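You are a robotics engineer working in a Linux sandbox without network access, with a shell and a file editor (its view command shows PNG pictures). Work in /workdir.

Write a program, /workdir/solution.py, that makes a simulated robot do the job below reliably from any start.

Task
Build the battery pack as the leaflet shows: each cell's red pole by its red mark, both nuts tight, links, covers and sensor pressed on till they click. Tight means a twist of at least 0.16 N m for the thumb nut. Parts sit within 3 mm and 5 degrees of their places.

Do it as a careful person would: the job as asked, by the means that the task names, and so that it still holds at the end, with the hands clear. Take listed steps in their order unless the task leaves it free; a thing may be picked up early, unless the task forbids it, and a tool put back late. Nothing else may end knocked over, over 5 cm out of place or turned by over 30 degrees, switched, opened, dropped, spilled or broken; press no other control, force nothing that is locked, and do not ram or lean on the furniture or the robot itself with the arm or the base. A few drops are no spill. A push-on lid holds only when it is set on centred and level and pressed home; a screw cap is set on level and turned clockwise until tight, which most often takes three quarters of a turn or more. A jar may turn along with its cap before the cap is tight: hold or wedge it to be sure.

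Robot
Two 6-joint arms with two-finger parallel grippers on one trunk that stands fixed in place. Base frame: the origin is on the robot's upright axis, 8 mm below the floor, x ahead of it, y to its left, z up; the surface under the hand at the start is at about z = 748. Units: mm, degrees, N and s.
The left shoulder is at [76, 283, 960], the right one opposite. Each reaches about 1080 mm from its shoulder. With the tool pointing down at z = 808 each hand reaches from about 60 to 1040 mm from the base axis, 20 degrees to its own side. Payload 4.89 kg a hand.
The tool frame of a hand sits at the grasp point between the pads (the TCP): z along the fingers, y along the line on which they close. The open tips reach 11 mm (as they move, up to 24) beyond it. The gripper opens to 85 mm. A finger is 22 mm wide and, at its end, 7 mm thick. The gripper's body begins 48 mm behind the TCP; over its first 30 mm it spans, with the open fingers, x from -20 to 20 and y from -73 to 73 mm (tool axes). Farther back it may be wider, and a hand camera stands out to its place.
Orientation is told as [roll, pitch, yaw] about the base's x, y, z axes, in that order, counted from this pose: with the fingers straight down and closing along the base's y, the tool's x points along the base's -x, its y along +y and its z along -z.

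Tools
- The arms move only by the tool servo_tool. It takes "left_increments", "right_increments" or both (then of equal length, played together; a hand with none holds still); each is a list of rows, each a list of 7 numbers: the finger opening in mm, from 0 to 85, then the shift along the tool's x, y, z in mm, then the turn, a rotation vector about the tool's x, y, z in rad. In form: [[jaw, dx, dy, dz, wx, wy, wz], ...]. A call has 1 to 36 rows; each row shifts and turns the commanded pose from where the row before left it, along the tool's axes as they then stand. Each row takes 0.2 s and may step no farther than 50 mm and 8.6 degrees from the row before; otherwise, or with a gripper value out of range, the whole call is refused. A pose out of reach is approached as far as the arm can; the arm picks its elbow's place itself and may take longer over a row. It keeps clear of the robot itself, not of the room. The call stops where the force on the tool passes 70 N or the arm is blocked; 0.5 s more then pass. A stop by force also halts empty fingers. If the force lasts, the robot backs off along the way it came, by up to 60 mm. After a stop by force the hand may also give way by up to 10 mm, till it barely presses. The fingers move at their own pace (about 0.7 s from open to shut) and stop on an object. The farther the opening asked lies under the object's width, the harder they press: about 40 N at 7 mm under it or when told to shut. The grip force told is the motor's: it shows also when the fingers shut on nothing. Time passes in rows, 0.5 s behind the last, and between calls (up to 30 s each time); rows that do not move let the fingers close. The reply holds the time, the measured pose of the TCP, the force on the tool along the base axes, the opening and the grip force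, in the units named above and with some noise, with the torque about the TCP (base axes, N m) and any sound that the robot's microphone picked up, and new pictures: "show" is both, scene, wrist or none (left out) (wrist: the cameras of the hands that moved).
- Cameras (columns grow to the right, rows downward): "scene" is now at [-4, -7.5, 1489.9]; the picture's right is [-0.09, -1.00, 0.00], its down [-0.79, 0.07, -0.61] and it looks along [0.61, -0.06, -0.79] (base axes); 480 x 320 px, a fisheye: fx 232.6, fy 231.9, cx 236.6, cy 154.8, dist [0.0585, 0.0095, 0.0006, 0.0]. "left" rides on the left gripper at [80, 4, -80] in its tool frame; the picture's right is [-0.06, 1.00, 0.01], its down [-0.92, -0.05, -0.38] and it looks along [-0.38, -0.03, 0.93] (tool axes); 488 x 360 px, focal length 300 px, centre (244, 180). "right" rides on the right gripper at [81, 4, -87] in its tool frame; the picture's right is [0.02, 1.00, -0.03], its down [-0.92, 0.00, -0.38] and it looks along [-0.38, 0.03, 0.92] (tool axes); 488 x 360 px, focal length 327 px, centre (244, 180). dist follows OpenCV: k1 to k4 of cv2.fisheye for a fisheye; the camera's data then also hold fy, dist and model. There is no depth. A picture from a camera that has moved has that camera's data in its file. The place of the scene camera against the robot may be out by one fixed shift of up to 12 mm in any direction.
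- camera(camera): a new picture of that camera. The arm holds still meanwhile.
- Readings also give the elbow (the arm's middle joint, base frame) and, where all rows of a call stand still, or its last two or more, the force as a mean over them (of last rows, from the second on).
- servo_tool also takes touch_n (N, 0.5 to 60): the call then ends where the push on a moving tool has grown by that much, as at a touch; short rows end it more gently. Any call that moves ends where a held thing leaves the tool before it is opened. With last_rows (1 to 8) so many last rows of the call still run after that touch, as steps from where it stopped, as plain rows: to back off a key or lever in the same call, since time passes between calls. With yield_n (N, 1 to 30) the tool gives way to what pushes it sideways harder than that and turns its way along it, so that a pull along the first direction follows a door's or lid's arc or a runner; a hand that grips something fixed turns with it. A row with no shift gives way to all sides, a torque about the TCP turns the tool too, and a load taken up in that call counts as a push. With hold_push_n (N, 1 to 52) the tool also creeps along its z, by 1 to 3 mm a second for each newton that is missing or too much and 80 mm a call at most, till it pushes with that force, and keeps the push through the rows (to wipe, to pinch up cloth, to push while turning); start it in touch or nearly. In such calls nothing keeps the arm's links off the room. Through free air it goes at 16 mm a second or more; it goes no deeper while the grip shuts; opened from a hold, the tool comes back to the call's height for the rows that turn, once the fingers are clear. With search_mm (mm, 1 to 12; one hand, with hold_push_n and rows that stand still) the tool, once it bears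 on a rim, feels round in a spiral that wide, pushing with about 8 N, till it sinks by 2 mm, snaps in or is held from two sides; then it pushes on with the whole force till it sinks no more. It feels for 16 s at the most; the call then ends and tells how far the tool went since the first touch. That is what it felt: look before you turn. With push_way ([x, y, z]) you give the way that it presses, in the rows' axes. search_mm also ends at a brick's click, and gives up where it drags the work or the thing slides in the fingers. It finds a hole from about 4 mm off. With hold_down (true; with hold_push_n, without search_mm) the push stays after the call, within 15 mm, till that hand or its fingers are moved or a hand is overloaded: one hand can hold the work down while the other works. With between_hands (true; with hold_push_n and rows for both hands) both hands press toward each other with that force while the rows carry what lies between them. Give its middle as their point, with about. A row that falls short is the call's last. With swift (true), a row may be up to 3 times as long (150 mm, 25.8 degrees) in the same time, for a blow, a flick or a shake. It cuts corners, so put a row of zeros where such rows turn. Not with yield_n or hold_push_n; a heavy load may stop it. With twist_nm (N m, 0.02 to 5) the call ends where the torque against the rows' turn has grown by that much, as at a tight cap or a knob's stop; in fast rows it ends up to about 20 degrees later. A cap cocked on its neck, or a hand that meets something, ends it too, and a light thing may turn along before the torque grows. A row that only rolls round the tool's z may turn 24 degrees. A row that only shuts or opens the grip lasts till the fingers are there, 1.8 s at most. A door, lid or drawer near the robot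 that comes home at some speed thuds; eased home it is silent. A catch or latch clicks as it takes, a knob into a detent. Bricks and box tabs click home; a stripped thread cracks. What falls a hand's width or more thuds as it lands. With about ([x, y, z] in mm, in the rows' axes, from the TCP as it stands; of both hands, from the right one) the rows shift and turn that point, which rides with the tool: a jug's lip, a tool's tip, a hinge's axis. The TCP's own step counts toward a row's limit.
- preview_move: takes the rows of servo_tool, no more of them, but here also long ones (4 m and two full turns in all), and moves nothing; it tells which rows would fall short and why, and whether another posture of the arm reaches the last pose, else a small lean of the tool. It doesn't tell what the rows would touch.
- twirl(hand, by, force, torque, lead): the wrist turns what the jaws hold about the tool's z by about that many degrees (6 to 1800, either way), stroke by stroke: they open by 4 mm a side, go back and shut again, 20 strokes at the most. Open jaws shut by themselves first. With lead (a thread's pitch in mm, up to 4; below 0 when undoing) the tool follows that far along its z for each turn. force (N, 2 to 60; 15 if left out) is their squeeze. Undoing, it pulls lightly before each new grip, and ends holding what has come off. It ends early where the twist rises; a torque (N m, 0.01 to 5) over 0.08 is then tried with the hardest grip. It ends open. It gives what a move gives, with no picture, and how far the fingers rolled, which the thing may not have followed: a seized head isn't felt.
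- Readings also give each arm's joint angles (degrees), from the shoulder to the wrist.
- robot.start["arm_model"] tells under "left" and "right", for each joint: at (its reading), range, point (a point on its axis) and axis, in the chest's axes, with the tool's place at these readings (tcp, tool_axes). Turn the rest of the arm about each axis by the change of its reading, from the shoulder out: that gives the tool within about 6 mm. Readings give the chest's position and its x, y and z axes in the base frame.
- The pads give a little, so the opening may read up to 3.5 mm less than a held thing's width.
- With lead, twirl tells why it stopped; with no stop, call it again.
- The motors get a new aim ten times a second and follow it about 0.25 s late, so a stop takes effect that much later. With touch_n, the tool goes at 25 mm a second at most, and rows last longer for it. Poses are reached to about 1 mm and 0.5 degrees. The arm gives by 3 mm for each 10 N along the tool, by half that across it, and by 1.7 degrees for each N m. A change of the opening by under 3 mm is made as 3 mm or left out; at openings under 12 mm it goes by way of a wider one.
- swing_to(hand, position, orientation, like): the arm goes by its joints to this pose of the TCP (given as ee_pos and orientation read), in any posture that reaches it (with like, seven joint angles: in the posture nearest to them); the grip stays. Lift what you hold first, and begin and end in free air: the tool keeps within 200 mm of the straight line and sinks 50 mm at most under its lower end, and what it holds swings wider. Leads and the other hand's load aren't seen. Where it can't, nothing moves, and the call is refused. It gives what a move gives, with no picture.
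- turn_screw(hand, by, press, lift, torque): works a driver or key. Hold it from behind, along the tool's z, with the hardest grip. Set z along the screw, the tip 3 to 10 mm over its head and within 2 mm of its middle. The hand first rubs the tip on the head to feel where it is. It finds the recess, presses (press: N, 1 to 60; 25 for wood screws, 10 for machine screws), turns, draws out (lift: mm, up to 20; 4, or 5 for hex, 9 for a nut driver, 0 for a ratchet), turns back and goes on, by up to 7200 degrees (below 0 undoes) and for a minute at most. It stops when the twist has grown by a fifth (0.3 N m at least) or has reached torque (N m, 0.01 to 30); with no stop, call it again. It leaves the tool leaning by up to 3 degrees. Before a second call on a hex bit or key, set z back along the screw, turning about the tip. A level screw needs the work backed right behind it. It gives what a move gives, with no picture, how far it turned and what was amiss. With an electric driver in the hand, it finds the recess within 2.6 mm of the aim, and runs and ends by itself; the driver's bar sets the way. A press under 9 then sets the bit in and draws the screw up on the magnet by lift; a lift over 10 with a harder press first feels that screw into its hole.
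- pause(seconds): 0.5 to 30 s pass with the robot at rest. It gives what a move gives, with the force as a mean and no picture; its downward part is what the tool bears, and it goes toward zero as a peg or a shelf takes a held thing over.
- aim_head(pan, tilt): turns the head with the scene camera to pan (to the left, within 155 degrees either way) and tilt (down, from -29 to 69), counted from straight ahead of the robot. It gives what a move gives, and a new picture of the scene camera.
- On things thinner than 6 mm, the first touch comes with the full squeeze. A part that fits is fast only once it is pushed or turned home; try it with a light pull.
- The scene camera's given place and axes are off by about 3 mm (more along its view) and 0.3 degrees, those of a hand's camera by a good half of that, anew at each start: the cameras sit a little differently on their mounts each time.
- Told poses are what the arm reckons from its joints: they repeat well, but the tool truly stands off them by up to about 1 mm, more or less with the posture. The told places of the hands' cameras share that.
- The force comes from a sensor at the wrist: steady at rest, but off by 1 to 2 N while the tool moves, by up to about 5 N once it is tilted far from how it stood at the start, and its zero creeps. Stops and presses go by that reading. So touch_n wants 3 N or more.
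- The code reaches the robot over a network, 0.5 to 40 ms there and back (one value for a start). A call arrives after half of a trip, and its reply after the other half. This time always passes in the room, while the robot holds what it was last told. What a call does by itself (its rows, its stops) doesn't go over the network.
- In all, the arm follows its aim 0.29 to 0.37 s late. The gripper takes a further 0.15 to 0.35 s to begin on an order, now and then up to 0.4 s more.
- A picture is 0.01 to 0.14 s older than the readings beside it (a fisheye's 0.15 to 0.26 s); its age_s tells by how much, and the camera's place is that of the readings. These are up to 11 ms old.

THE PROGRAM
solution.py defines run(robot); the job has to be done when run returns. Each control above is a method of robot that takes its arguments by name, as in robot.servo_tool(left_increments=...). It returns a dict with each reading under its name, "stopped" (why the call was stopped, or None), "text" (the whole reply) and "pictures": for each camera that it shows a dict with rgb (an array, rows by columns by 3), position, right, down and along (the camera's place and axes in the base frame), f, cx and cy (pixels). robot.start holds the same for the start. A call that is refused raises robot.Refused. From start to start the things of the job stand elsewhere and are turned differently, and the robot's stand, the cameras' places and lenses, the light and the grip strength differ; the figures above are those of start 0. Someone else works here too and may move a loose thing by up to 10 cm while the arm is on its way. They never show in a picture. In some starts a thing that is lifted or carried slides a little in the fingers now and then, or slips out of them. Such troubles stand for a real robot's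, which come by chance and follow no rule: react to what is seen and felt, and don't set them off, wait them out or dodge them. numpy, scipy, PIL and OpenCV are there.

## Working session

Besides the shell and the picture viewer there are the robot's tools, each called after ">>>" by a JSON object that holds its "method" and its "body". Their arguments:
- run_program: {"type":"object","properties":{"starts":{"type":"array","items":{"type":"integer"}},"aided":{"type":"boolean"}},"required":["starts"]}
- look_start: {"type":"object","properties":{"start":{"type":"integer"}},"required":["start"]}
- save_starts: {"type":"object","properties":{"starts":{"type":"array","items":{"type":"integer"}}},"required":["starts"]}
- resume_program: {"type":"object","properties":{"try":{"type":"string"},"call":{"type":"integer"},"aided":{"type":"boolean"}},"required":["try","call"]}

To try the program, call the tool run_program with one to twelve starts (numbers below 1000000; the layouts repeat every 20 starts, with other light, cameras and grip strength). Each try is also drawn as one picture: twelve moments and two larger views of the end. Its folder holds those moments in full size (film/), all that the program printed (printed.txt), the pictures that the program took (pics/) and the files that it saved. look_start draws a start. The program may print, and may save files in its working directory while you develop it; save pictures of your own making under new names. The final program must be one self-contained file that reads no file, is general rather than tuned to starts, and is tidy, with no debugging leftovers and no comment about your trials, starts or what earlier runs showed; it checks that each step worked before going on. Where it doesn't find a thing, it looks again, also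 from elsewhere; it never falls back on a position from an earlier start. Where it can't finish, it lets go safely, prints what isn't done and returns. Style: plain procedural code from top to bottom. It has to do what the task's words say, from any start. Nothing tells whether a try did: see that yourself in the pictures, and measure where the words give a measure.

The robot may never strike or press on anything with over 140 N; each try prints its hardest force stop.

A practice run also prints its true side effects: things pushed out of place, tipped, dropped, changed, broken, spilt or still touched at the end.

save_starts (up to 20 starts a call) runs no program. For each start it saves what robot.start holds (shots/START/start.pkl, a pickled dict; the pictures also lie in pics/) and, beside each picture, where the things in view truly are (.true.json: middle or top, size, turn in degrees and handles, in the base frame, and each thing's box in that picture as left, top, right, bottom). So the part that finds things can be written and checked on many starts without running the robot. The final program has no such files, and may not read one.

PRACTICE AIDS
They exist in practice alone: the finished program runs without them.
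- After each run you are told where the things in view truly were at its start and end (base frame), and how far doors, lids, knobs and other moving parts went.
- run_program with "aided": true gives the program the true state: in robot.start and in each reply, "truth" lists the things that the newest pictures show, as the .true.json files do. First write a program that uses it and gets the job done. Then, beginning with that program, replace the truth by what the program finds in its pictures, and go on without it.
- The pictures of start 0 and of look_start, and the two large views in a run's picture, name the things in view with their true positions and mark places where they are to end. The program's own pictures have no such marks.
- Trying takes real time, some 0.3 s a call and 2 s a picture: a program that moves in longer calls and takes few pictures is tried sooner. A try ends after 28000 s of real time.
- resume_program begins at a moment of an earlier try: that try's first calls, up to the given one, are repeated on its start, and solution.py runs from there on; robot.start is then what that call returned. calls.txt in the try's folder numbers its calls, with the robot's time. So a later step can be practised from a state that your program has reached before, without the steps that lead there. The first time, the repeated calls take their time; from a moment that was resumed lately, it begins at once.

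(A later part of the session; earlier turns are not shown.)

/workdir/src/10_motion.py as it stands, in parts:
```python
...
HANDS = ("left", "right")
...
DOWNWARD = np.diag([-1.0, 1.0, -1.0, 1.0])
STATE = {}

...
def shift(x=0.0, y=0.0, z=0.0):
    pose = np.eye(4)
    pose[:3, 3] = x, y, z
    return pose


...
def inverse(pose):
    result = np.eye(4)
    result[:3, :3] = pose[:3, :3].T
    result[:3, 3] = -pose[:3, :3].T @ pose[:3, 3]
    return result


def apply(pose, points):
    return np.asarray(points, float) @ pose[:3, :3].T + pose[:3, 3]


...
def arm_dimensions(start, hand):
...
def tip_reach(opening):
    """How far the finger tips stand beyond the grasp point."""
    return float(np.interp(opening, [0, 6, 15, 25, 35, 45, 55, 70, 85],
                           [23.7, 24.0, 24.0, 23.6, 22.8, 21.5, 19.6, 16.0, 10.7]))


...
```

```bash
cd /workdir && cat meas.py m1.py tr.py vs.py sheet.py geo.py
```

```text
from geo import *
from scipy.optimize import least_squares
from scipy import ndimage as ndi
DARK=-np.ones(3)/3**.5;LIGHT=-DARK;RED=np.array([1,-.6,-.4])/1.23;ANY=np.zeros(3)
def circle(c,r,ch,n=16):
    a=np.arange(n)*2*np.pi/n;N=np.c_[np.cos(a),np.sin(a),0*a]
    return np.c_[np.array(c)+r*N,np.c_[-N[:,1],N[:,0],0*a],N,np.tile(ch,(n,1))]
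def line(a,b,N,ch,n=6,m=.12):
    a=np.array(a,float);b=np.array(b,float);t=np.linspace(m,1-m,n)[:,None]
    return np.c_[a+t*(b-a),np.tile((b-a)/np.linalg.norm(b-a),(n,1)),np.tile(N,(n,1)),np.tile(ch,(n,1))]
def rectm(x0,x1,y0,y1,z,ch,nx=6,ny=6,m=.15):
    return np.vstack([line([x0,y0,z],[x1,y0,z],[0,-1,0],ch,nx),line([x0,y1,z],[x1,y1,z],[0,1,0],ch,nx),line([x0,y0,z],[x0,y1,z],[-1,0,0],ch,ny,m),line([x1,y0,z],[x1,y1,z],[1,0,0],ch,ny,m)])
def setcal(v,c):
    M=np.array([v['right'],v['down'],v['along']])
    v['C']=v['position']+v['R']@c[:3];v['M']=Rot.from_rotvec(np.radians(c[3:6])).as_matrix()@M
    v['f']=v.setdefault('f0',v['f'])*(1+(c[6] if len(c)>6 else 0))
def hidden(C,P,boxes):
    out=np.zeros(len(P),bool);D=C-P;L=np.linalg.norm(D,axis=1);D=D/L[:,None];D[np.abs(D)<1e-9]=1e-9
    for lo,hi in boxes:
        a=(np.array(lo)-P)/D;b=(np.array(hi)-P)/D
        t0=np.maximum(np.minimum(a,b).max(1),2.5);t1=np.maximum(a,b).min(1)
        out|=t1>t0
    return out
def search(v,P,T,N,ch,rng):
    u=proj(v,P);t=proj(v,P+.1*T)-u;t/=np.linalg.norm(t,axis=1)[:,None]
    n=np.c_[t[:,1],-t[:,0]];n*=np.sign(((proj(v,P+.1*N)-u)*n).sum(1))[:,None]
    d=np.arange(-rng-1,rng+1.01,.5);im=v['rgb'].astype(np.float32)
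    pr=0
    for o in(-1,0,1):
        q=(u[:,None]+d[None,:,None]*n[:,None]+o*t[:,None]).astype(np.float32)
        pr=pr+cv2.remap(im,q[...,0],q[...,1],cv2.INTER_CUBIC)/3
    g=-ndi.gaussian_filter1d(pr,1.2,axis=1,order=1,mode='nearest')*2
    s=np.where((np.abs(ch).sum(1)>0)[:,None],(g*ch[:,None]).sum(2),np.linalg.norm(g,axis=2))
    k=np.argmax((s*np.exp(-.5*(d/rng)**2))[:,1:-1],1)+1;i=np.arange(len(k))
    k=np.clip(k+np.where(s[i,k+1]>s[i,k],1,np.where(s[i,k-1]>s[i,k],-1,0)),1,len(d)-2)
    a,b,c=s[i,k-1],s[i,k],s[i,k+1]
    off=d[k]+.25*(a-c)/np.minimum(a-2*b+c,-1e-6)
    ok=(b>5)&(b>=a)&(b>=c)&(u[:,0]>6)&(u[:,0]<481)&(u[:,1]>6)&(u[:,1]<353)
    w=v['w']/2
    ok&=~hidden(v['R'].T@(cam(v)[0]-v['p']),(P-v['p'])@v['R'],[([-15,w-4,-60],[15,w+30,14 if w>40 else 27]),([-15,-w-30,-60],[15,-w+4,14 if w>40 else 27])])
    return u+off[:,None]*n,n,ok
def solve(items,par,free,rngs=(8,4,2.5,2)):
    """items: (views, fn(par)->(samples, origin, R, boxes)); par dict; 'cal' 7-vector"""
    keys=list(free);sz=[np.size(par[k]) for k in keys]
    def unpack(x):
        d=dict(par);i=0
        for k,n in zip(keys,sz): d[k]=x[i:i+n] if n>1 else x[i];i+=n
        return d
    x=np.concatenate([np.atleast_1d(par[k]).astype(float) for k in keys]);x0=x.copy()
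    for rng in rngs:
        d=unpack(x);obs=[]
        for views,fn in items:
            S,O,R,boxes=fn(d);o=[]
            for v in views:
                setcal(v,d['cal']);q,n,ok=search(v,O+S[:,:3]@R.T,S[:,3:6]@R.T,S[:,6:9]@R.T,S[:,9:12],rng)
                ok&=~hidden(R.T@(v['C']-O),S[:,:3],boxes);o.append((q[ok],n[ok],ok))
            obs.append(o)
        def res(x,split=False):
            d=unpack(x);r=[]
            for (views,fn),o in zip(items,obs):
                S,O,R,_=fn(d);P=O+S[:,:3]@R.T
                for v,(q,n,ok) in zip(views,o):
                    setcal(v,d['cal']);r.append(((proj(v,P[ok])-q)*n).sum(1))
            if split:return r
            return np.concatenate(r+[(x-x0)*.01,[d['cal'][6]*d.get('fw',0)]])
        x=least_squares(res,x,loss='cauchy',f_scale=rng/5,x_scale='jac',max_nfev=15).x
    print('rms',[(len(r),round(float(1.48*np.median(np.abs(r))),2)) for r in res(x,True)])
    d=unpack(x);print({k:np.round(d[k],3).tolist() for k in keys});return d
from meas import *
V=pickle.load(open('runs/007_start0/views.pkl','rb'))
def frame(d):
    S=[];p=d['pitch'];y=d['row']
    for i in(-1.5,-.5,.5,1.5):
        S.append(circle([i*p,y,0],d['rh'],DARK))
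        if abs(i)<1:S.append(circle([i*p,-y,0],d['rh'],DARK))
    S+=[circle([0,y,0],d['rs'],DARK),circle([d['stud'],0,0],d['rst'],DARK),circle([-d['stud'],0,0],d['rst'],DARK),circle([1.5*p,-y,0],d['rd'],DARK),circle([-1.5*p,-y,0],d['rd'],DARK)]
    a,b,c,e=d['lab'];S+=[rectm(a,b,c,e,0,DARK),rectm(-b,-a,c,e,0,DARK),rectm(-d['fl'],d['fl'],-d['fwid'],d['fwid'],0,LIGHT,20,8)]
    return np.vstack(S),d['fo'][:3],Rz(d['fo'][3]),[]
def case(d):
    p=d['cp'];L,W,H,xi,hw,wi,hf=[d[k] for k in('L','W','H','xi','hw','wi','hf')]
    S=[rectm(xi,L,-W,W,H,ANY,6,10),rectm(-L,-xi,-W,W,H,ANY,6,10)]
    for i,sg in zip((-1.5,-.5,.5,1.5),(1,-1,1,-1)):
        a,b=sorted([sg*wi,sg*d['wo']]);S.append(rectm(i*p-d['ml'],i*p+d['ml'],a,b,hw,RED,6,3,.3))
        a,b=sorted(sg*d['fy']);S.append(rectm(i*p-d['fx'],i*p+d['fx'],a,b,hf,RED,5,5))
    B=[([xi-1,-W-1,0],[L,W+1,H]),([-L,-W-1,0],[-xi+1,W+1,H]),([-L,wi-1,0],[L,W,hw]),([-L,-W,0],[L,-wi+1,hw])]
    return np.vstack(S),np.r_[d['co'][:2],748],Rz(d['co'][2]),B
par=dict(cal=np.zeros(7),pitch=31.4,row=15.7,rh=3.7,rs=2.8,stud=79.4,rst=3.5,rd=10.7,lab=np.array([65,87.4,-26,-14.8]),fl=91,fwid=27.5,fo=np.array([581,-174,754,-105.]),
 cp=31.4,L=91,W=33.5,H=72,xi=61.5,hw=40,wi=27.3,wo=33.5,hf=4,ml=10,fx=10,fy=np.array([7,25.]),co=np.array([689,-25,-86.]))
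F=[v for v in V if v['tag']=='frame'];C=[v for v in V if v['tag']=='case']
par['fw']=1e4
d=solve([(F,frame)],par,['cal','fo'])
fk=['cal','fo','pitch','row','rh','rs','stud','rst','rd','lab','fl','fwid']
d=solve([(F,frame)],d,fk,(2.5,2))
ck=['cal','co','cp','L','W','H','xi','hw','wi','wo','hf','ml','fx','fy']
d=solve([(C,case)],d,ck)
d=solve([(F,frame),(C,case)],d,fk+ck[1:],(2,))
pickle.dump(d,open('m1.pkl','wb'))
d['fw']=0
d=solve([(F,frame),(C,case)],d,fk+ck[1:],(2,))
import json,sys
def truth(s):
    T={}
    for c in ['scene','left','right']:
        for t in json.load(open(f'/workdir/shots/{s}/pics/000_{c}.true.json'))['things']:
            T[(t['name'],tuple(t.get('centre',[])))]=t
    return [t for k,t in sorted(T.items())]
if __name__=='__main__':
    for s in sys.argv[1:]:
        for t in truth(s): print(s,t['name'],t['centre'],t['size'],t['yaw'],t['tilt'],t['foot_top_z'],{a:b for a,b in t.items() if a not in('name','centre','size','yaw','tilt','foot_top_z','box')} or '')
import sys,cv2,numpy as np,pickle
# usage: vs.py pkl cols scale idx...
V=pickle.load(open(sys.argv[1],'rb'));V=V[0] if isinstance(V,tuple) else V;cols=int(sys.argv[2]);sc=float(sys.argv[3])
idx=[]
for a in sys.argv[4:]:
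    idx+= [int(a)] if a.isdigit() else [i for i,v in enumerate(V) if v['tag']==a]
ims=[]
for i in idx:
    im=cv2.resize(V[i]['rgb'][:,:,::-1],None,fx=sc,fy=sc,interpolation=cv2.INTER_CUBIC if sc>1 else cv2.INTER_AREA)
    cv2.putText(im,f"{i} {V[i]['tag']}",(5,18),0,.55,(0,255,255),2); ims.append(im)
while len(ims)%cols: ims.append(np.zeros_like(ims[0]))
cv2.imwrite('v/a.jpg',np.vstack([np.hstack(ims[i:i+cols]) for i in range(0,len(ims),cols)]),[cv2.IMWRITE_JPEG_QUALITY,92])
import sys,cv2,numpy as np,glob,os
# usage: sheet.py out cols scale files...
out,cols,sc=sys.argv[1],int(sys.argv[2]),float(sys.argv[3])
ims=[]
for f in sys.argv[4:]:
    im=cv2.imread(f); im=cv2.resize(im,None,fx=sc,fy=sc,interpolation=cv2.INTER_CUBIC if sc>1 else cv2.INTER_AREA)
    cv2.putText(im,os.path.basename(f)[:-4],(5,18),0,.55,(0,255,255),2); ims.append(im)
H=max(i.shape[0] for i in ims);W=max(i.shape[1] for i in ims)
ims=[np.pad(i,((0,H-i.shape[0]),(0,W-i.shape[1]),(0,0))) for i in ims]
while len(ims)%cols: ims.append(np.zeros_like(ims[0]))
cv2.imwrite(out,np.vstack([np.hstack(ims[i:i+cols]) for i in range(0,len(ims),cols)]),[cv2.IMWRITE_JPEG_QUALITY,92])
import numpy as np,cv2,pickle
from scipy.spatial.transform import Rotation as Rot
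def Rz(a): return Rot.from_euler('z',a,degrees=True).as_matrix()
def cam(v):
    if 'C' in v: return v['C'],v['M']
    return v['position'],np.array([v['right'],v['down'],v['along']])
def proj(v,P):
    C,M=cam(v);q=(np.asarray(P,float)-C)@M.T
    return q[...,:2]/q[...,2:]*v['f']+[v['cx']-0.5,v['cy']-0.5]
def rect(v,O,ex,ey,xr,yr,k=6,step=10,gain=1.):
    xs=np.arange(xr[0],xr[1],1/k);ys=np.arange(yr[1],yr[0],-1/k)
    P=np.array(O)+xs[None,:,None]*np.array(ex)+ys[:,None,None]*np.array(ey)
    uv=proj(v,P).astype(np.float32)
    im=cv2.remap(np.ascontiguousarray(v['rgb'][:,:,::-1]),uv[...,0],uv[...,1],cv2.INTER_CUBIC)
    im=np.clip(im*gain,0,255).astype(np.uint8)
    for x in range(int(np.ceil(xr[0]/step))*step,int(xr[1]),step):
        u=int(round((x-xr[0])*k));cv2.putText(im,str(x),(u-10,12),0,.38,(0,255,255),1)
        for y in range(int(np.ceil(yr[0]/step))*step,int(yr[1]),step):
            w=int(round((yr[1]-y)*k));cv2.drawMarker(im,(u,w),(0,255,0),0,5,1)
    for y in range(int(np.ceil(yr[0]/step))*step,int(yr[1]),step):
        cv2.putText(im,str(y),(0,int((yr[1]-y)*k)+4),0,.38,(0,255,255),1)
    return im
def save(ims,cols=1,name='v/a.jpg'):
    H=max(i.shape[0] for i in ims);W=max(i.shape[1] for i in ims)
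    ims=[np.pad(i,((0,H-i.shape[0]),(0,W-i.shape[1]),(0,0))) for i in ims]
    while len(ims)%cols: ims.append(np.zeros_like(ims[0]))
    cv2.imwrite(name,np.vstack([np.hstack(ims[i:i+cols]) for i in range(0,len(ims),cols)]),[cv2.IMWRITE_JPEG_QUALITY,92])
```

View /workdir/start0/pics/000_scene.png

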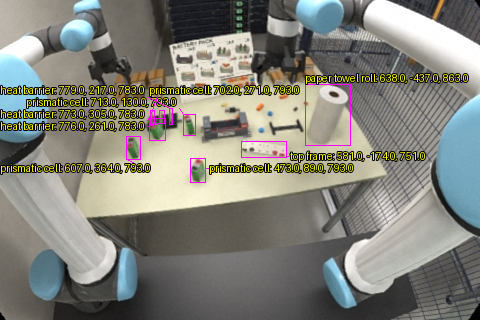

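```bash
cd /workdir && python tr.py 0 && python vs.py runs/011_start0/survey.pkl 5 0.75 start survey && ls runs runs/004_start0/pics
```

```text
0 cell link [771.0, -99.0, 755.0] [45.0, 14.0, 17.0] -91.0 90 [748.0, 762.0] 
0 cell link [834.0, -200.0, 755.0] [45.0, 14.0, 17.0] 140.0 90 [748.0, 762.0] 
0 cell link [911.0, -336.0, 755.0] [45.0, 14.0, 17.0] 111.0 90 [748.0, 762.0] 
0 heat barrier [773.0, 305.0, 783.0] [3.0, 59.0, 63.0] -86.0 0 [752.0, 815.0] 
0 heat barrier [776.0, 261.0, 783.0] [3.0, 59.0, 63.0] -86.0 0 [752.0, 815.0] 
0 heat barrier [779.0, 217.0, 783.0] [3.0, 59.0, 63.0] -86.0 0 [752.0, 815.0] 
0 paper towel roll [638.0, -437.0, 863.0] [112.0, 112.0, 230.0] -131.0 0 [748.0, 978.0] 
0 pole cover [807.0, -370.0, 756.0] [16.0, 16.0, 20.0] 135.0 90 [748.0, 764.0] 
0 prismatic cell [473.0, 89.0, 793.0] [27.0, 53.0, 90.0] -116.0 0 [748.0, 838.0] 
0 prismatic cell [607.0, 364.0, 793.0] [27.0, 53.0, 90.0] 93.0 0 [748.0, 838.0] 
0 prismatic cell [702.0, 271.0, 793.0] [27.0, 53.0, 90.0] 66.0 0 [748.0, 838.0] 
0 prismatic cell [713.0, 130.0, 793.0] [27.0, 53.0, 90.0] -71.0 0 [748.0, 838.0] 
0 temperature sensor [868.0, -28.0, 754.0] [12.0, 12.0, 30.0] -58.0 90 [748.0, 760.0] 
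0 thumb nut [679.0, -181.0, 755.0] [24.0, 24.0, 15.0] -115.0 0 [748.0, 763.0] 
0 thumb nut [782.0, -239.0, 755.0] [24.0, 24.0, 15.0] 26.0 0 [748.0, 763.0] 
0 top frame [581.0, -174.0, 751.0] [182.0, 55.0, 6.0] -105.0 0 [748.0, 754.0] 
runs:
002_start1
003_start0
004_start0
005_start0
007_start0
008_start0
008_start8
009_start3
010_start3
011_start0
011_start1
011_start10
011_start11
011_start2
011_start3
011_start4
011_start5
011_start6
011_start7
011_start8
011_start9
012_start12
012_start13
012_start14
012_start15
012_start16
012_start17
012_start18
012_start19

runs/004_start0/pics:
000_left.json
000_left.png
000_right.json
000_right.png
000_scene.json
000_scene.png
003_right.json
003_right.png
005_right.json
005_right.png
008_right.json
008_right.png
010_right.json
010_right.png
012_right.json
012_right.png
014_right.json
014_right.png
017_right.json
017_right.png
019_right.json
019_right.png
021_right.json
021_right.png
023_right.json
023_right.png
026_right.json
026_right.png
028_right.json
028_right.png
030_right.json
030_right.png
032_right.json
032_right.png
035_right.json
035_right.png
037_right.json
037_right.png
039_right.json
039_right.png
043_left.json
043_left.png
045_left.json
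045_left.png
048_left.json
048_left.png
```

View /workdir/v/a.jpg

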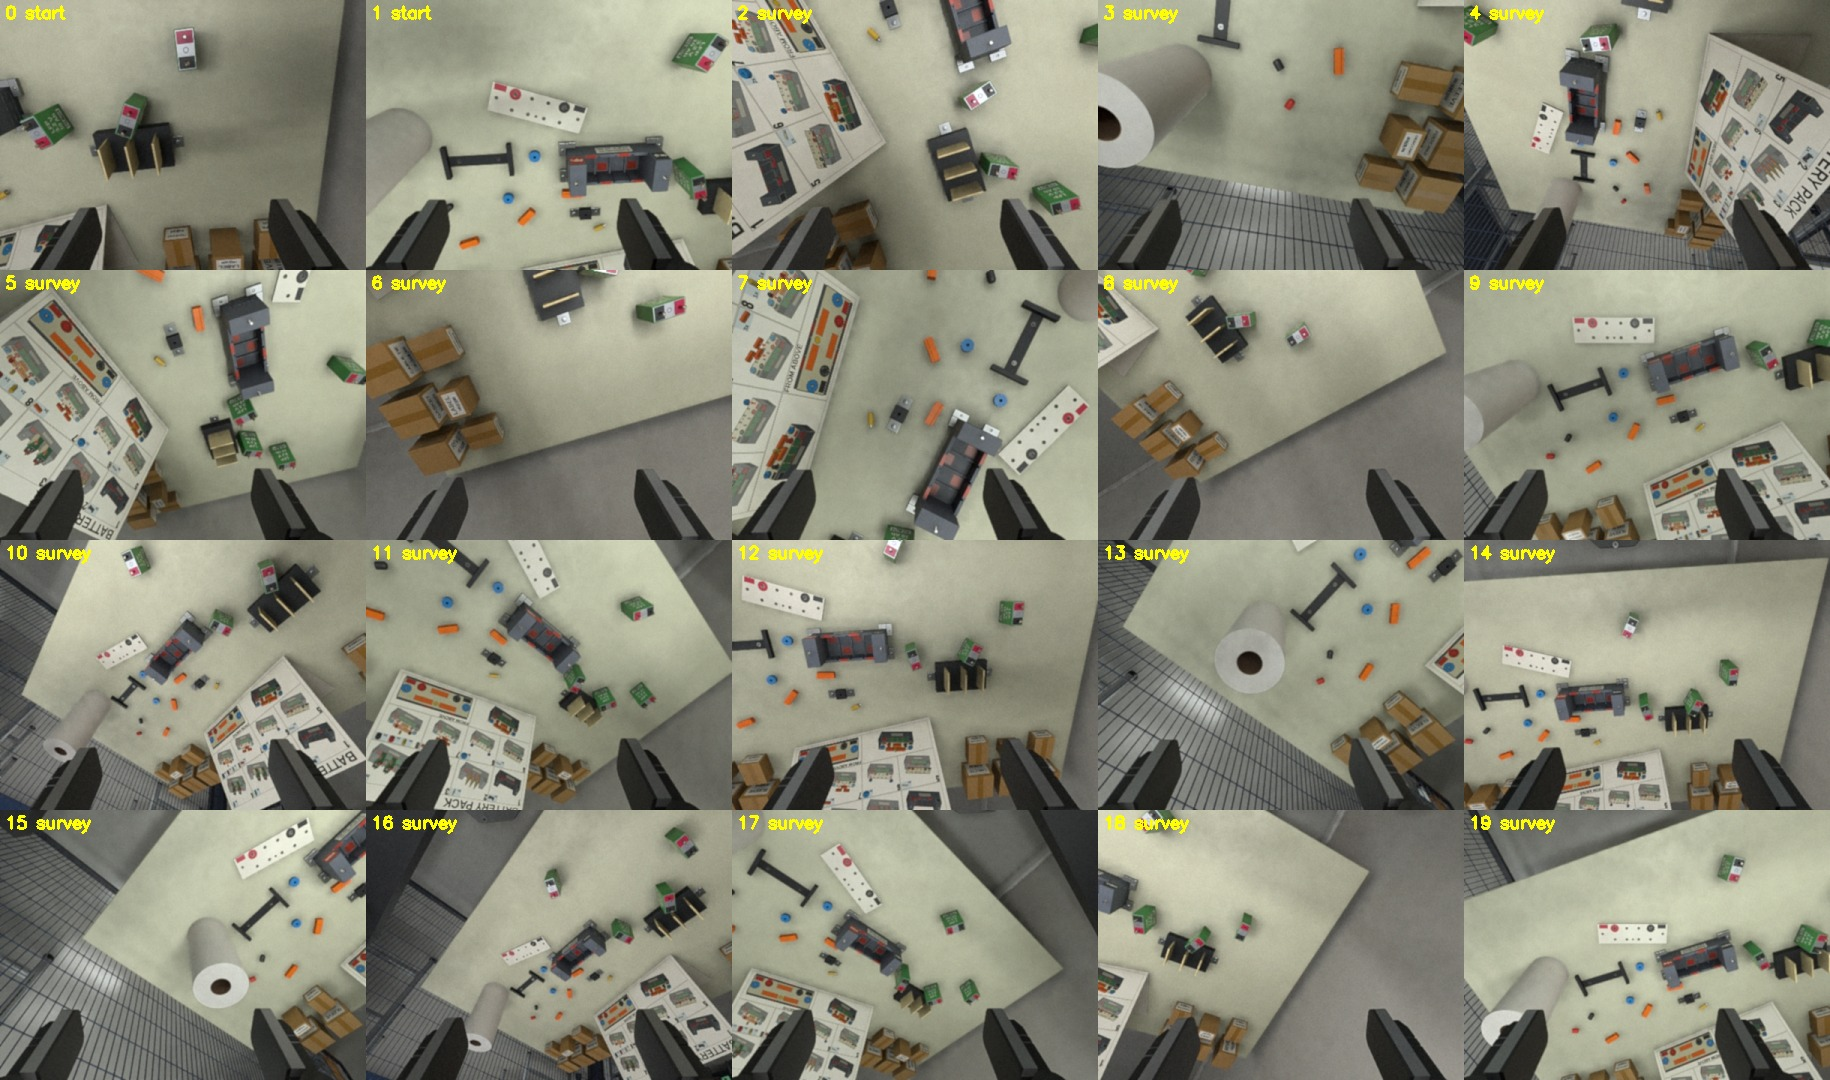

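```bash
cd /workdir && python sheet.py v/b.jpg 5 0.8 runs/004_start0/pics/0[0-4][0-9]_right.png runs/004_start0/pics/04[3-8]_left.png
```

```text
(no output)
```

View /workdir/v/b.jpg

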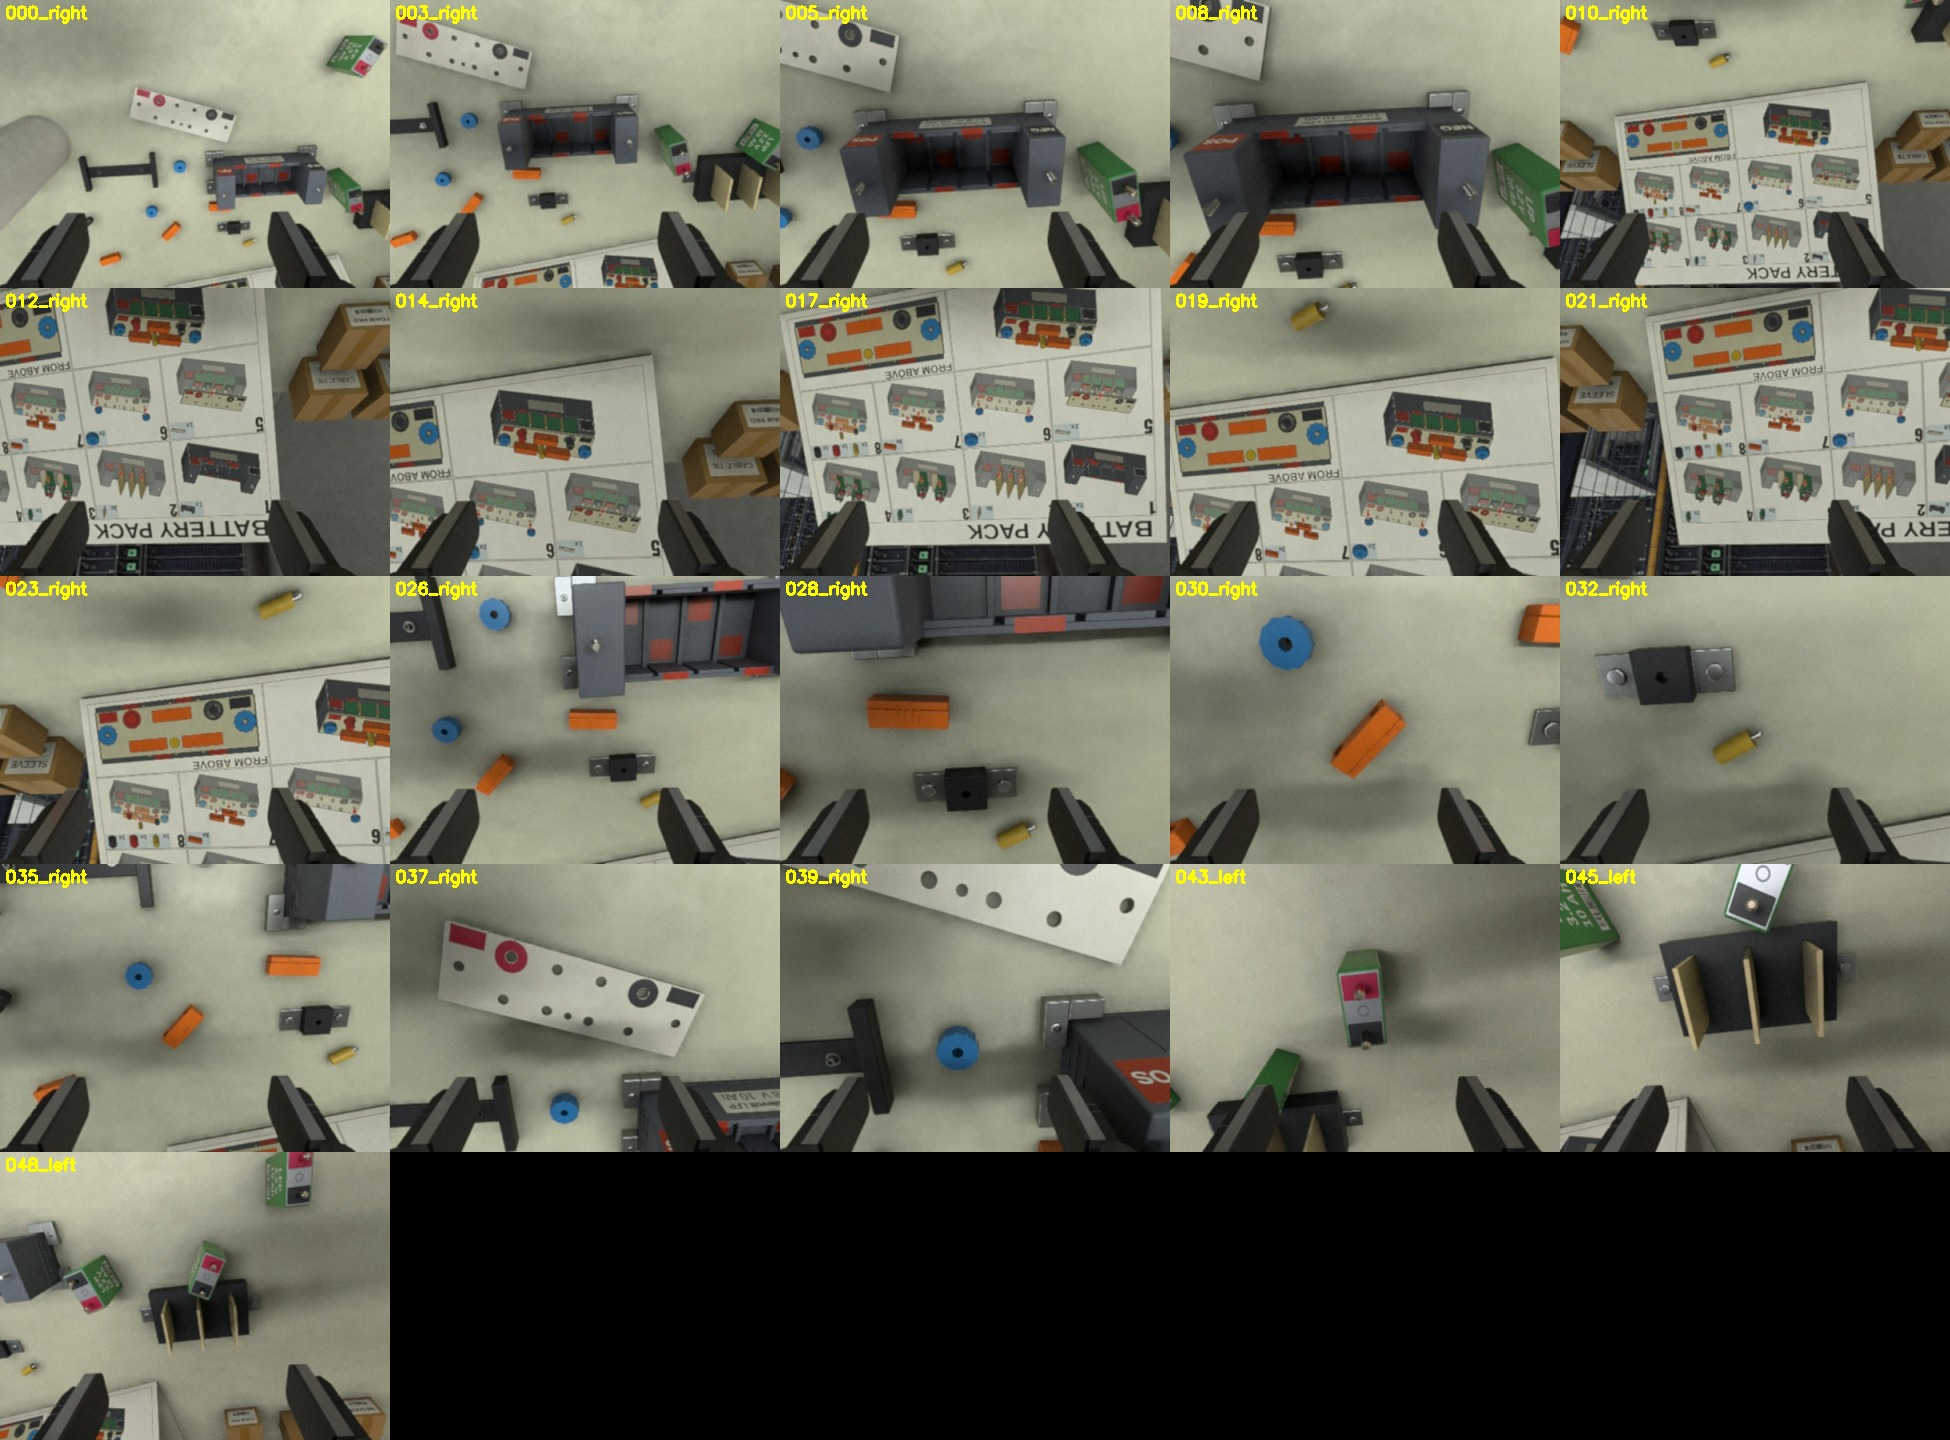

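```bash
cd /workdir
cat > src/20_view.py <<'EOF'
# ---------------------------------------------------------------- pictures

def make_view(hand, picture):
    """A hand camera's picture with what is needed to measure in it."""
    told = shift(*picture["position"])
    told[:3, :3] = Rotation.from_matrix(np.array([picture["right"], picture["down"], picture["along"]]).T).as_matrix()
    return {"hand": hand, "rgb": np.asarray(picture["rgb"]), "told": told, "f": picture["f"],
            "centre": np.array([picture["cx"] - 0.5, picture["cy"] - 0.5]),
            "tool": STATE[hand]["pose"], "opening": STATE[hand]["opening"]}


def camera_pose(view):
    return view["told"] @ STATE[view["hand"]]["mount_error"]


def project(view, points):
    local = apply(inverse(camera_pose(view)), points)
    return local[..., :2] / np.maximum(local[..., 2:], 1.0) * view["f"] + view["centre"]


def onto_level(view, pixels, level):
    """Where the rays through these pixels meet a level plane."""
    camera = camera_pose(view)
    flat = (np.asarray(pixels, float) - view["centre"]) / view["f"]
    rays = np.concatenate([flat, np.ones_like(flat[..., :1])], -1) @ camera[:3, :3].T
    return camera[:3, 3] + rays * (level - camera[2, 3]) / np.minimum(rays[..., 2:], -0.05)


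def sample(image, pixels, border=0.0):
    """The image's values at a two-dimensional array of pixel places."""
    pixels = np.clip(pixels, -9, 9999).astype(np.float32)
    return cv2.remap(image, pixels[..., 0], pixels[..., 1], cv2.INTER_LINEAR, borderValue=(border,) * 4)


def corners(low, high):
    return np.array([[x, y, z] for x in (low[0], high[0]) for y in (low[1], high[1]) for z in (low[2], high[2])], float)


def open_sight(view):
    """One for the pixels that the hand's own fingers do not hide."""
    if "sight" not in view:
        mask = np.ones(view["rgb"].shape[:2], np.float32)
        half, tip = view["opening"] / 2, tip_reach(view["opening"])
        for side in (-1, 1):
            outline = np.vstack([corners((-13, side * (half - 0.5), tip - 45), (13, side * (half + 15), tip + 2)),
                                 corners((-18, side * (half + 5), tip - 60), (18, side * (half + 33), tip - 40))])
            pixels = project(view, apply(view["tool"], outline))
            cv2.fillConvexPoly(mask, cv2.convexHull(np.round(pixels).astype(np.int32)), 0)
        view["sight"] = mask
    return view["sight"]


def table_colour(views):
    """The commonest colour among the bright, even stretches of these pictures."""
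    pixels = []
    for view in views:
        small = cv2.resize(view["rgb"], None, fx=0.25, fy=0.25, interpolation=cv2.INTER_AREA).astype(np.float32)
        even = cv2.morphologyEx(small.mean(2), cv2.MORPH_GRADIENT, np.ones((5, 5))) < 14
        pixels.append(small[even])
    pixels = np.vstack(pixels)
    return np.median(pixels[pixels.sum(1) > 0.75 * np.percentile(pixels.sum(1), 90)], axis=0)


def balanced(view):
    """The picture with the camera's colour cast taken out, the table being about one in brightness."""
    if "balanced" not in view:
        view["balanced"] = (view["rgb"] * (TABLE_TINT / STATE[view["hand"]]["table_colour"])).astype(np.float32)
    return view["balanced"]


def level_grid(low, high, step, level):
    xs, ys = np.arange(low[0], high[0], step), np.arange(low[1], high[1], step)
    return np.stack(np.broadcast_arrays(xs[:, None], ys[None, :], level), -1).astype(float)


def from_above(view, image, grid):
    """The image laid onto a level grid of points, and where the view shows the grid."""
    origin = grid[0, 0]
    local = apply(inverse(camera_pose(view)), [grid[0, 1], grid[1, 0], origin])
    lens = np.array([[view["f"], 0, view["centre"][0]], [0, view["f"], view["centre"][1]], [0, 0, 1]])
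    plane = np.array([local[0] - local[2], local[1] - local[2], local[2]]).T
    size, flags = grid.shape[1::-1], cv2.INTER_LINEAR | cv2.WARP_INVERSE_MAP
    ahead = plane[2, 2] + plane[2, 0] * np.arange(size[0]) + plane[2, 1] * np.arange(size[1])[:, None] > 20
    shown = cv2.warpPerspective(open_sight(view), lens @ plane, size, flags=flags) > 0.99
    return cv2.warpPerspective(image, lens @ plane, size, flags=flags), shown & ahead


EOF
sed -i 's/^STATE = {}/TABLE_TINT = np.array([1.04, 1.04, 0.92])\nSTATE = {}/' src/10_motion.py
cat > dev.py <<'EOF'
import glob,pickle,sys,time,warnings
for _f in sorted(glob.glob('/workdir/src/*.py')): exec(compile(open(_f).read(),_f,'exec'))
np.set_printoptions(precision=2,suppress=True,linewidth=200)
def load(n):
    V,T,S=pickle.load(open(glob.glob(f'/workdir/runs/01[12]_start{n}/survey.pkl')[0],'rb'))
    STATE.clear()
    for h in HANDS:
        STATE[h]={'arm':arm_dimensions(S,h),'jaw':85,'mount_error':np.eye(4)}
        STATE[h]['table_colour']=table_colour([v for v in V if v['hand']==h])
    STATE['table']=float(np.median([t['foot_top_z'][0] for t in T if t['name']!='heat barrier']))
    STATE['scale']=1.
    return V,T,S
def save(ims,cols=1,name='v/a.jpg',sc=1,labels=None):
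    o=[]
    for k,i in enumerate(ims):
        if i.dtype!=np.uint8:i=np.clip(np.nan_to_num(i.astype(float))*170,0,255).astype(np.uint8)
        if i.ndim==2:i=np.dstack([i]*3)
        i=np.ascontiguousarray(i[:,:,::-1])
        if sc!=1:i=cv2.resize(i,None,fx=sc,fy=sc,interpolation=cv2.INTER_CUBIC if sc>1 else cv2.INTER_AREA)
        if labels is not None:cv2.putText(i,str(labels[k]),(3,14),0,.45,(0,255,255),1)
        o.append(i)
    H=max(i.shape[0] for i in o);W=max(i.shape[1] for i in o)
    o=[np.pad(i,((0,H-i.shape[0]+1),(0,W-i.shape[1]+1),(0,0))) for i in o]
    while len(o)%cols: o.append(np.zeros_like(o[0]))
    cv2.imwrite(name,np.vstack([np.hstack(o[i:i+cols]) for i in range(0,len(o),cols)]),[cv2.IMWRITE_JPEG_QUALITY,92])
EOF
cat > t1.py <<'EOF'
from dev import *
warnings.simplefilter('ignore')
ims=[];L=[0,3,6,8,9,14,16,19]
for n in L:
    V,T,S=load(n);g=level_grid((200,-900),(1300,900),3,STATE['table']+5)
    st=[]
    for v in V:
        im,ok=from_above(v,balanced(v),g);im[~ok]=np.nan;st.append(im)
    m=np.nanmedian(st,0);ims.append(m[::-1,::-1]);print(n,STATE['table'],STATE['left']['table_colour'],STATE['right']['table_colour'],S['head pan, tilt'],S['left_ee_pos'],S['right_ee_pos'],sorted({t['name'] for t in T}-{'cell link','heat barrier','pole cover','prismatic cell','temperature sensor','thumb nut','top frame'}))
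save(ims,3,labels=L)
EOF
python t1.py
```

```text
0 748.0 [179. 179. 156.] [177. 180. 156.] [-5.2, 52.1] [679.1, 357.0, 1060.0] [532.9, -172.9, 1112.5] ['desiccant carton', 'leaflet', 'pack case', 'paper towel roll']
3 739.0 [170. 167. 146.] [166. 151. 140.] [21.7, 42.9] [596.6, 478.4, 1100.5] [553.2, -92.7, 1084.7] ['leaflet', 'paper towel roll', 'spray bottle']
6 747.0 [151. 165. 136.] [170. 151. 121.] [10.2, 57.2] [657.2, 251.9, 1078.3] [571.6, -204.0, 1060.7] ['pack case', 'paper towel roll', 'water bottle']
8 733.0 [160. 144. 148.] [156. 154. 157.] [15.8, 42.4] [617.5, 301.2, 1014.8] [592.8, -277.1, 1049.1] ['pack case', 'paper towel roll']
9 746.0 [117. 111. 104.] [120. 130. 114.] [0.4, 46.6] [517.2, 216.2, 1065.5] [555.0, -307.1, 1116.3] ['leaflet', 'pack case', 'vent plug carton']
14 747.0 [158. 162. 131.] [181. 160. 140.] [-25.5, 51.9] [642.1, 78.1, 1010.4] [649.7, -467.1, 1109.4] ['leaflet', 'pack case', 'water bottle']
16 747.0 [150. 157. 131.] [155. 149. 129.] [12.5, 51.1] [487.6, 342.1, 1047.6] [541.6, -144.5, 1061.5] ['desiccant carton', 'leaflet', 'pack case', 'paper towel roll']
19 736.0 [159. 151. 145.] [137. 143. 139.] [1.2, 55.9] [661.4, 151.5, 1027.1] [691.4, -348.4, 1016.2] ['foam pad carton', 'leaflet', 'paper towel roll', 'vent plug carton']
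```

View /workdir/v/a.jpg

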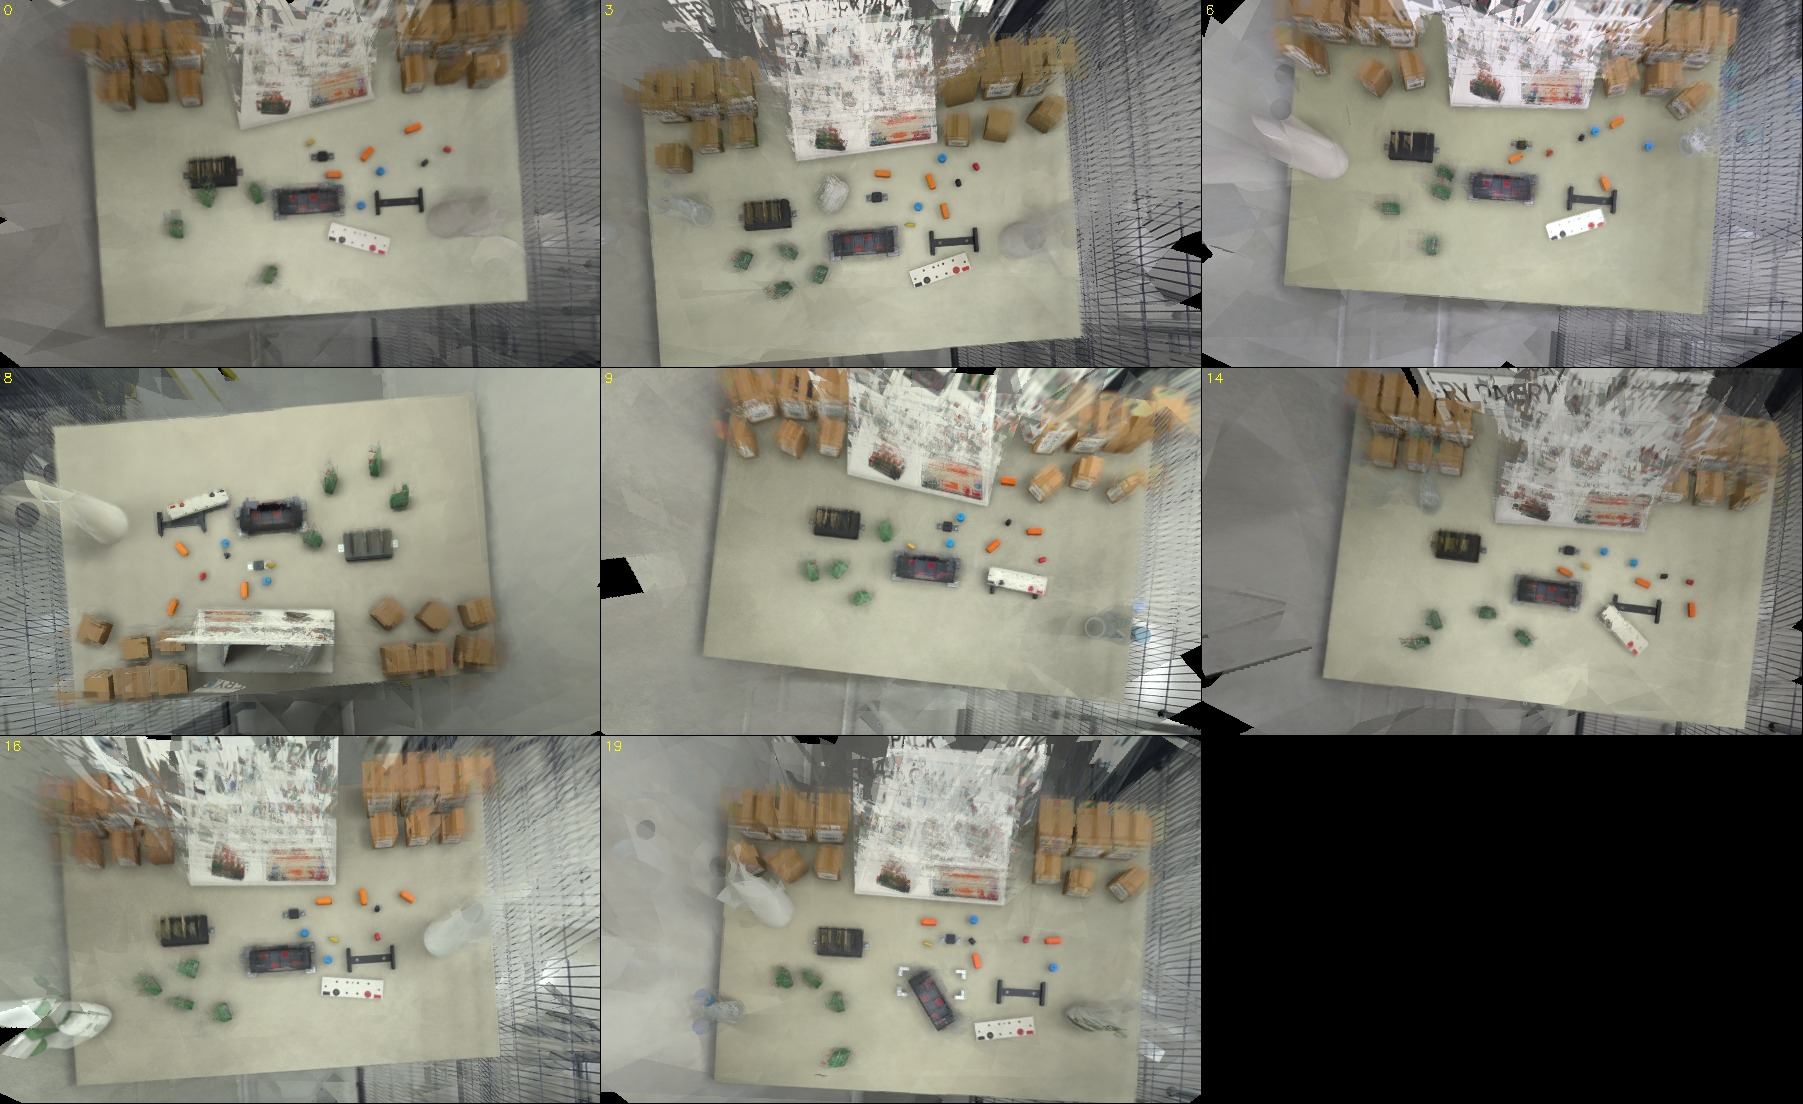

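```bash
cd /workdir && cat > t2.py <<'EOF'
from dev import *
import collections
C=collections.defaultdict(list);names=collections.Counter()
for n in range(20):
    V,T,S=load(n)
    for t in T:
        names[t['name'],tuple(np.round(np.array(t['size'])/20)*20) if t['size'][0]>50 and 'frame' not in t['name'] else 0]+=1
        c=np.array(t['centre']);pts={}
        if t['name'] in('cell link','pole cover','temperature sensor','top frame'):pts={t['name']:c}
        if t['name']=='thumb nut':pts={'nut':c+[7,0,6]}
        if t['name']=='heat barrier':pts={'barrier':c+[0,0,22]}
        if 'carton' in t['name']:pts={'carton':c}
        if t['name']=='prismatic cell':
            a=np.radians(t['yaw']);y=np.array([-np.sin(a),np.cos(a),0]);x=np.array([np.cos(a),np.sin(a),0])
            pts={'cellside':c-[0,0,25],'cellA':c+y*17+x*6+[0,0,29],'cellB':c-y*17+x*6+[0,0,29],'cellmid':c+[0,0,29]}
        if t['name']=='pack case':
            a=np.radians(t['yaw']);y=np.array([-np.sin(a),np.cos(a),0]);x=np.array([np.cos(a),np.sin(a),0]);c[2]=t['foot_top_z'][0]
            pts={'tower':c+x*75+y*18+[0,0,76],'mark':c+x*15.7+y*30+[0,0,43]}
        for k,p in pts.items():
            for v in V:
                u=project(v,p[None,None])
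                if sample(open_sight(v),u)[0,0]>.99:
                    col=sample(balanced(v),u)[0,0];kk=k
                    if k in('pole cover','cellA','cellB'):kk=k[:4]+(' red' if col[0]>1.35*col[1] else ' black')
                    C[kk].append(col)
for k,c in C.items():
    h=cv2.cvtColor(np.array(c)[None],cv2.COLOR_RGB2HSV)[0];h[:,0]=(h[:,0]+60)%360-60
    print(f'{k:20}',len(c),'rgb',np.median(c,0),'H',np.percentile(h[:,0],[3,15,50,85,97]).round(),'S',np.percentile(h[:,1],[3,15,50,85,97]),'V',np.percentile(h[:,2],[3,15,50,85,97]))
print([(k[0],[int(x) for x in k[1]] if k[1] else '',v) for k,v in sorted(names.items(),key=str) if 'carton' not in k[0]])
EOF
python t2.py; python vs.py runs/007_start0/views.pkl 4 1 36 38 40 42 0 3 8 12
```

```text
cellside             869 rgb [0.55 0.71 0.54] H [ -5. 105. 125. 144. 219.] S [0.04 0.12 0.27 0.43 0.55] V [0.46 0.57 0.73 1.04 1.58]
cell red             740 rgb [0.96 0.43 0.43] H [-12.  -8.   1.   9.  13.] S [0.35 0.43 0.57 0.7  0.78] V [0.69 0.79 0.96 1.13 1.31]
cell black           861 rgb [0.42 0.45 0.42] H [ 17.  52. 147. 212. 233.] S [0.02 0.05 0.1  0.16 0.29] V [0.25 0.32 0.45 0.72 1.19]
cellmid              808 rgb [0.89 0.92 0.95] H [ -4. 155. 202. 224. 245.] S [0.02 0.04 0.07 0.11 0.13] V [0.65 0.77 0.96 1.35 1.63]
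barrier              743 rgb [0.84 0.78 0.61] H [34. 40. 46. 52. 61.] S [0.16 0.21 0.27 0.35 0.44] V [0.47 0.61 0.84 1.16 1.41]
top frame            216 rgb [1.35 1.37 1.3 ] H [ 36.  57.  79. 144. 238.] S [0.01 0.03 0.06 0.09 0.12] V [1.1  1.25 1.38 1.53 1.65]
cell link            744 rgb [1.27 0.67 0.35] H [11. 15. 21. 26. 28.] S [0.5  0.6  0.72 0.81 0.89] V [0.83 1.09 1.27 1.44 1.6 ]
pole black           245 rgb [0.37 0.38 0.39] H [ 40.  86. 196. 223. 245.] S [0.02 0.03 0.06 0.11 0.14] V [0.22 0.29 0.39 0.53 0.65]
pole red             218 rgb [0.97 0.39 0.36] H [-12.  -5.   2.  10.  12.] S [0.49 0.57 0.64 0.71 0.77] V [0.62 0.75 0.97 1.23 1.39]
temperature sensor   277 rgb [1.13 1.01 0.42] H [41. 44. 49. 53. 59.] S [0.4  0.53 0.61 0.71 0.77] V [0.73 0.9  1.13 1.36 1.58]
tower                146 rgb [0.64 0.69 0.73] H [199. 205. 212. 221. 226.] S [0.11 0.12 0.15 0.19 0.21] V [0.57 0.63 0.73 0.87 0.94]
mark                 150 rgb [0.96 0.51 0.5 ] H [-14.  -7.   3.  11.  19.] S [0.26 0.36 0.49 0.58 0.63] V [0.56 0.7  0.96 1.17 1.36]
carton               141 rgb [0.81 0.63 0.42] H [25. 30. 34. 41. 57.] S [0.12 0.39 0.48 0.58 0.63] V [0.52 0.62 0.81 1.04 1.18]
nut                  516 rgb [0.44 0.84 1.13] H [197. 200. 206. 211. 214.] S [0.21 0.44 0.62 0.74 0.81] V [0.81 0.98 1.13 1.33 1.56]
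[('cell link', '', 60), ('heat barrier', '', 60), ('leaflet', [400, 180, 240], 2), ('leaflet', [400, 180, 260], 2), ('leaflet', [420, 180, 260], 1), ('leaflet', [420, 200, 260], 4), ('leaflet', [440, 200, 280], 5), ('leaflet', [460, 200, 280], 2), ('pack case', [180, 60, 100], 3), ('pack case', [180, 60, 80], 8), ('paper towel roll', [120, 120, 240], 9), ('pole cover', '', 40), ('prismatic cell', '', 80), ('spray bottle', [120, 60, 280], 1), ('temperature sensor', '', 20), ('thumb nut', '', 40), ('top frame', '', 20), ('water bottle', [60, 60, 200], 5)]
```

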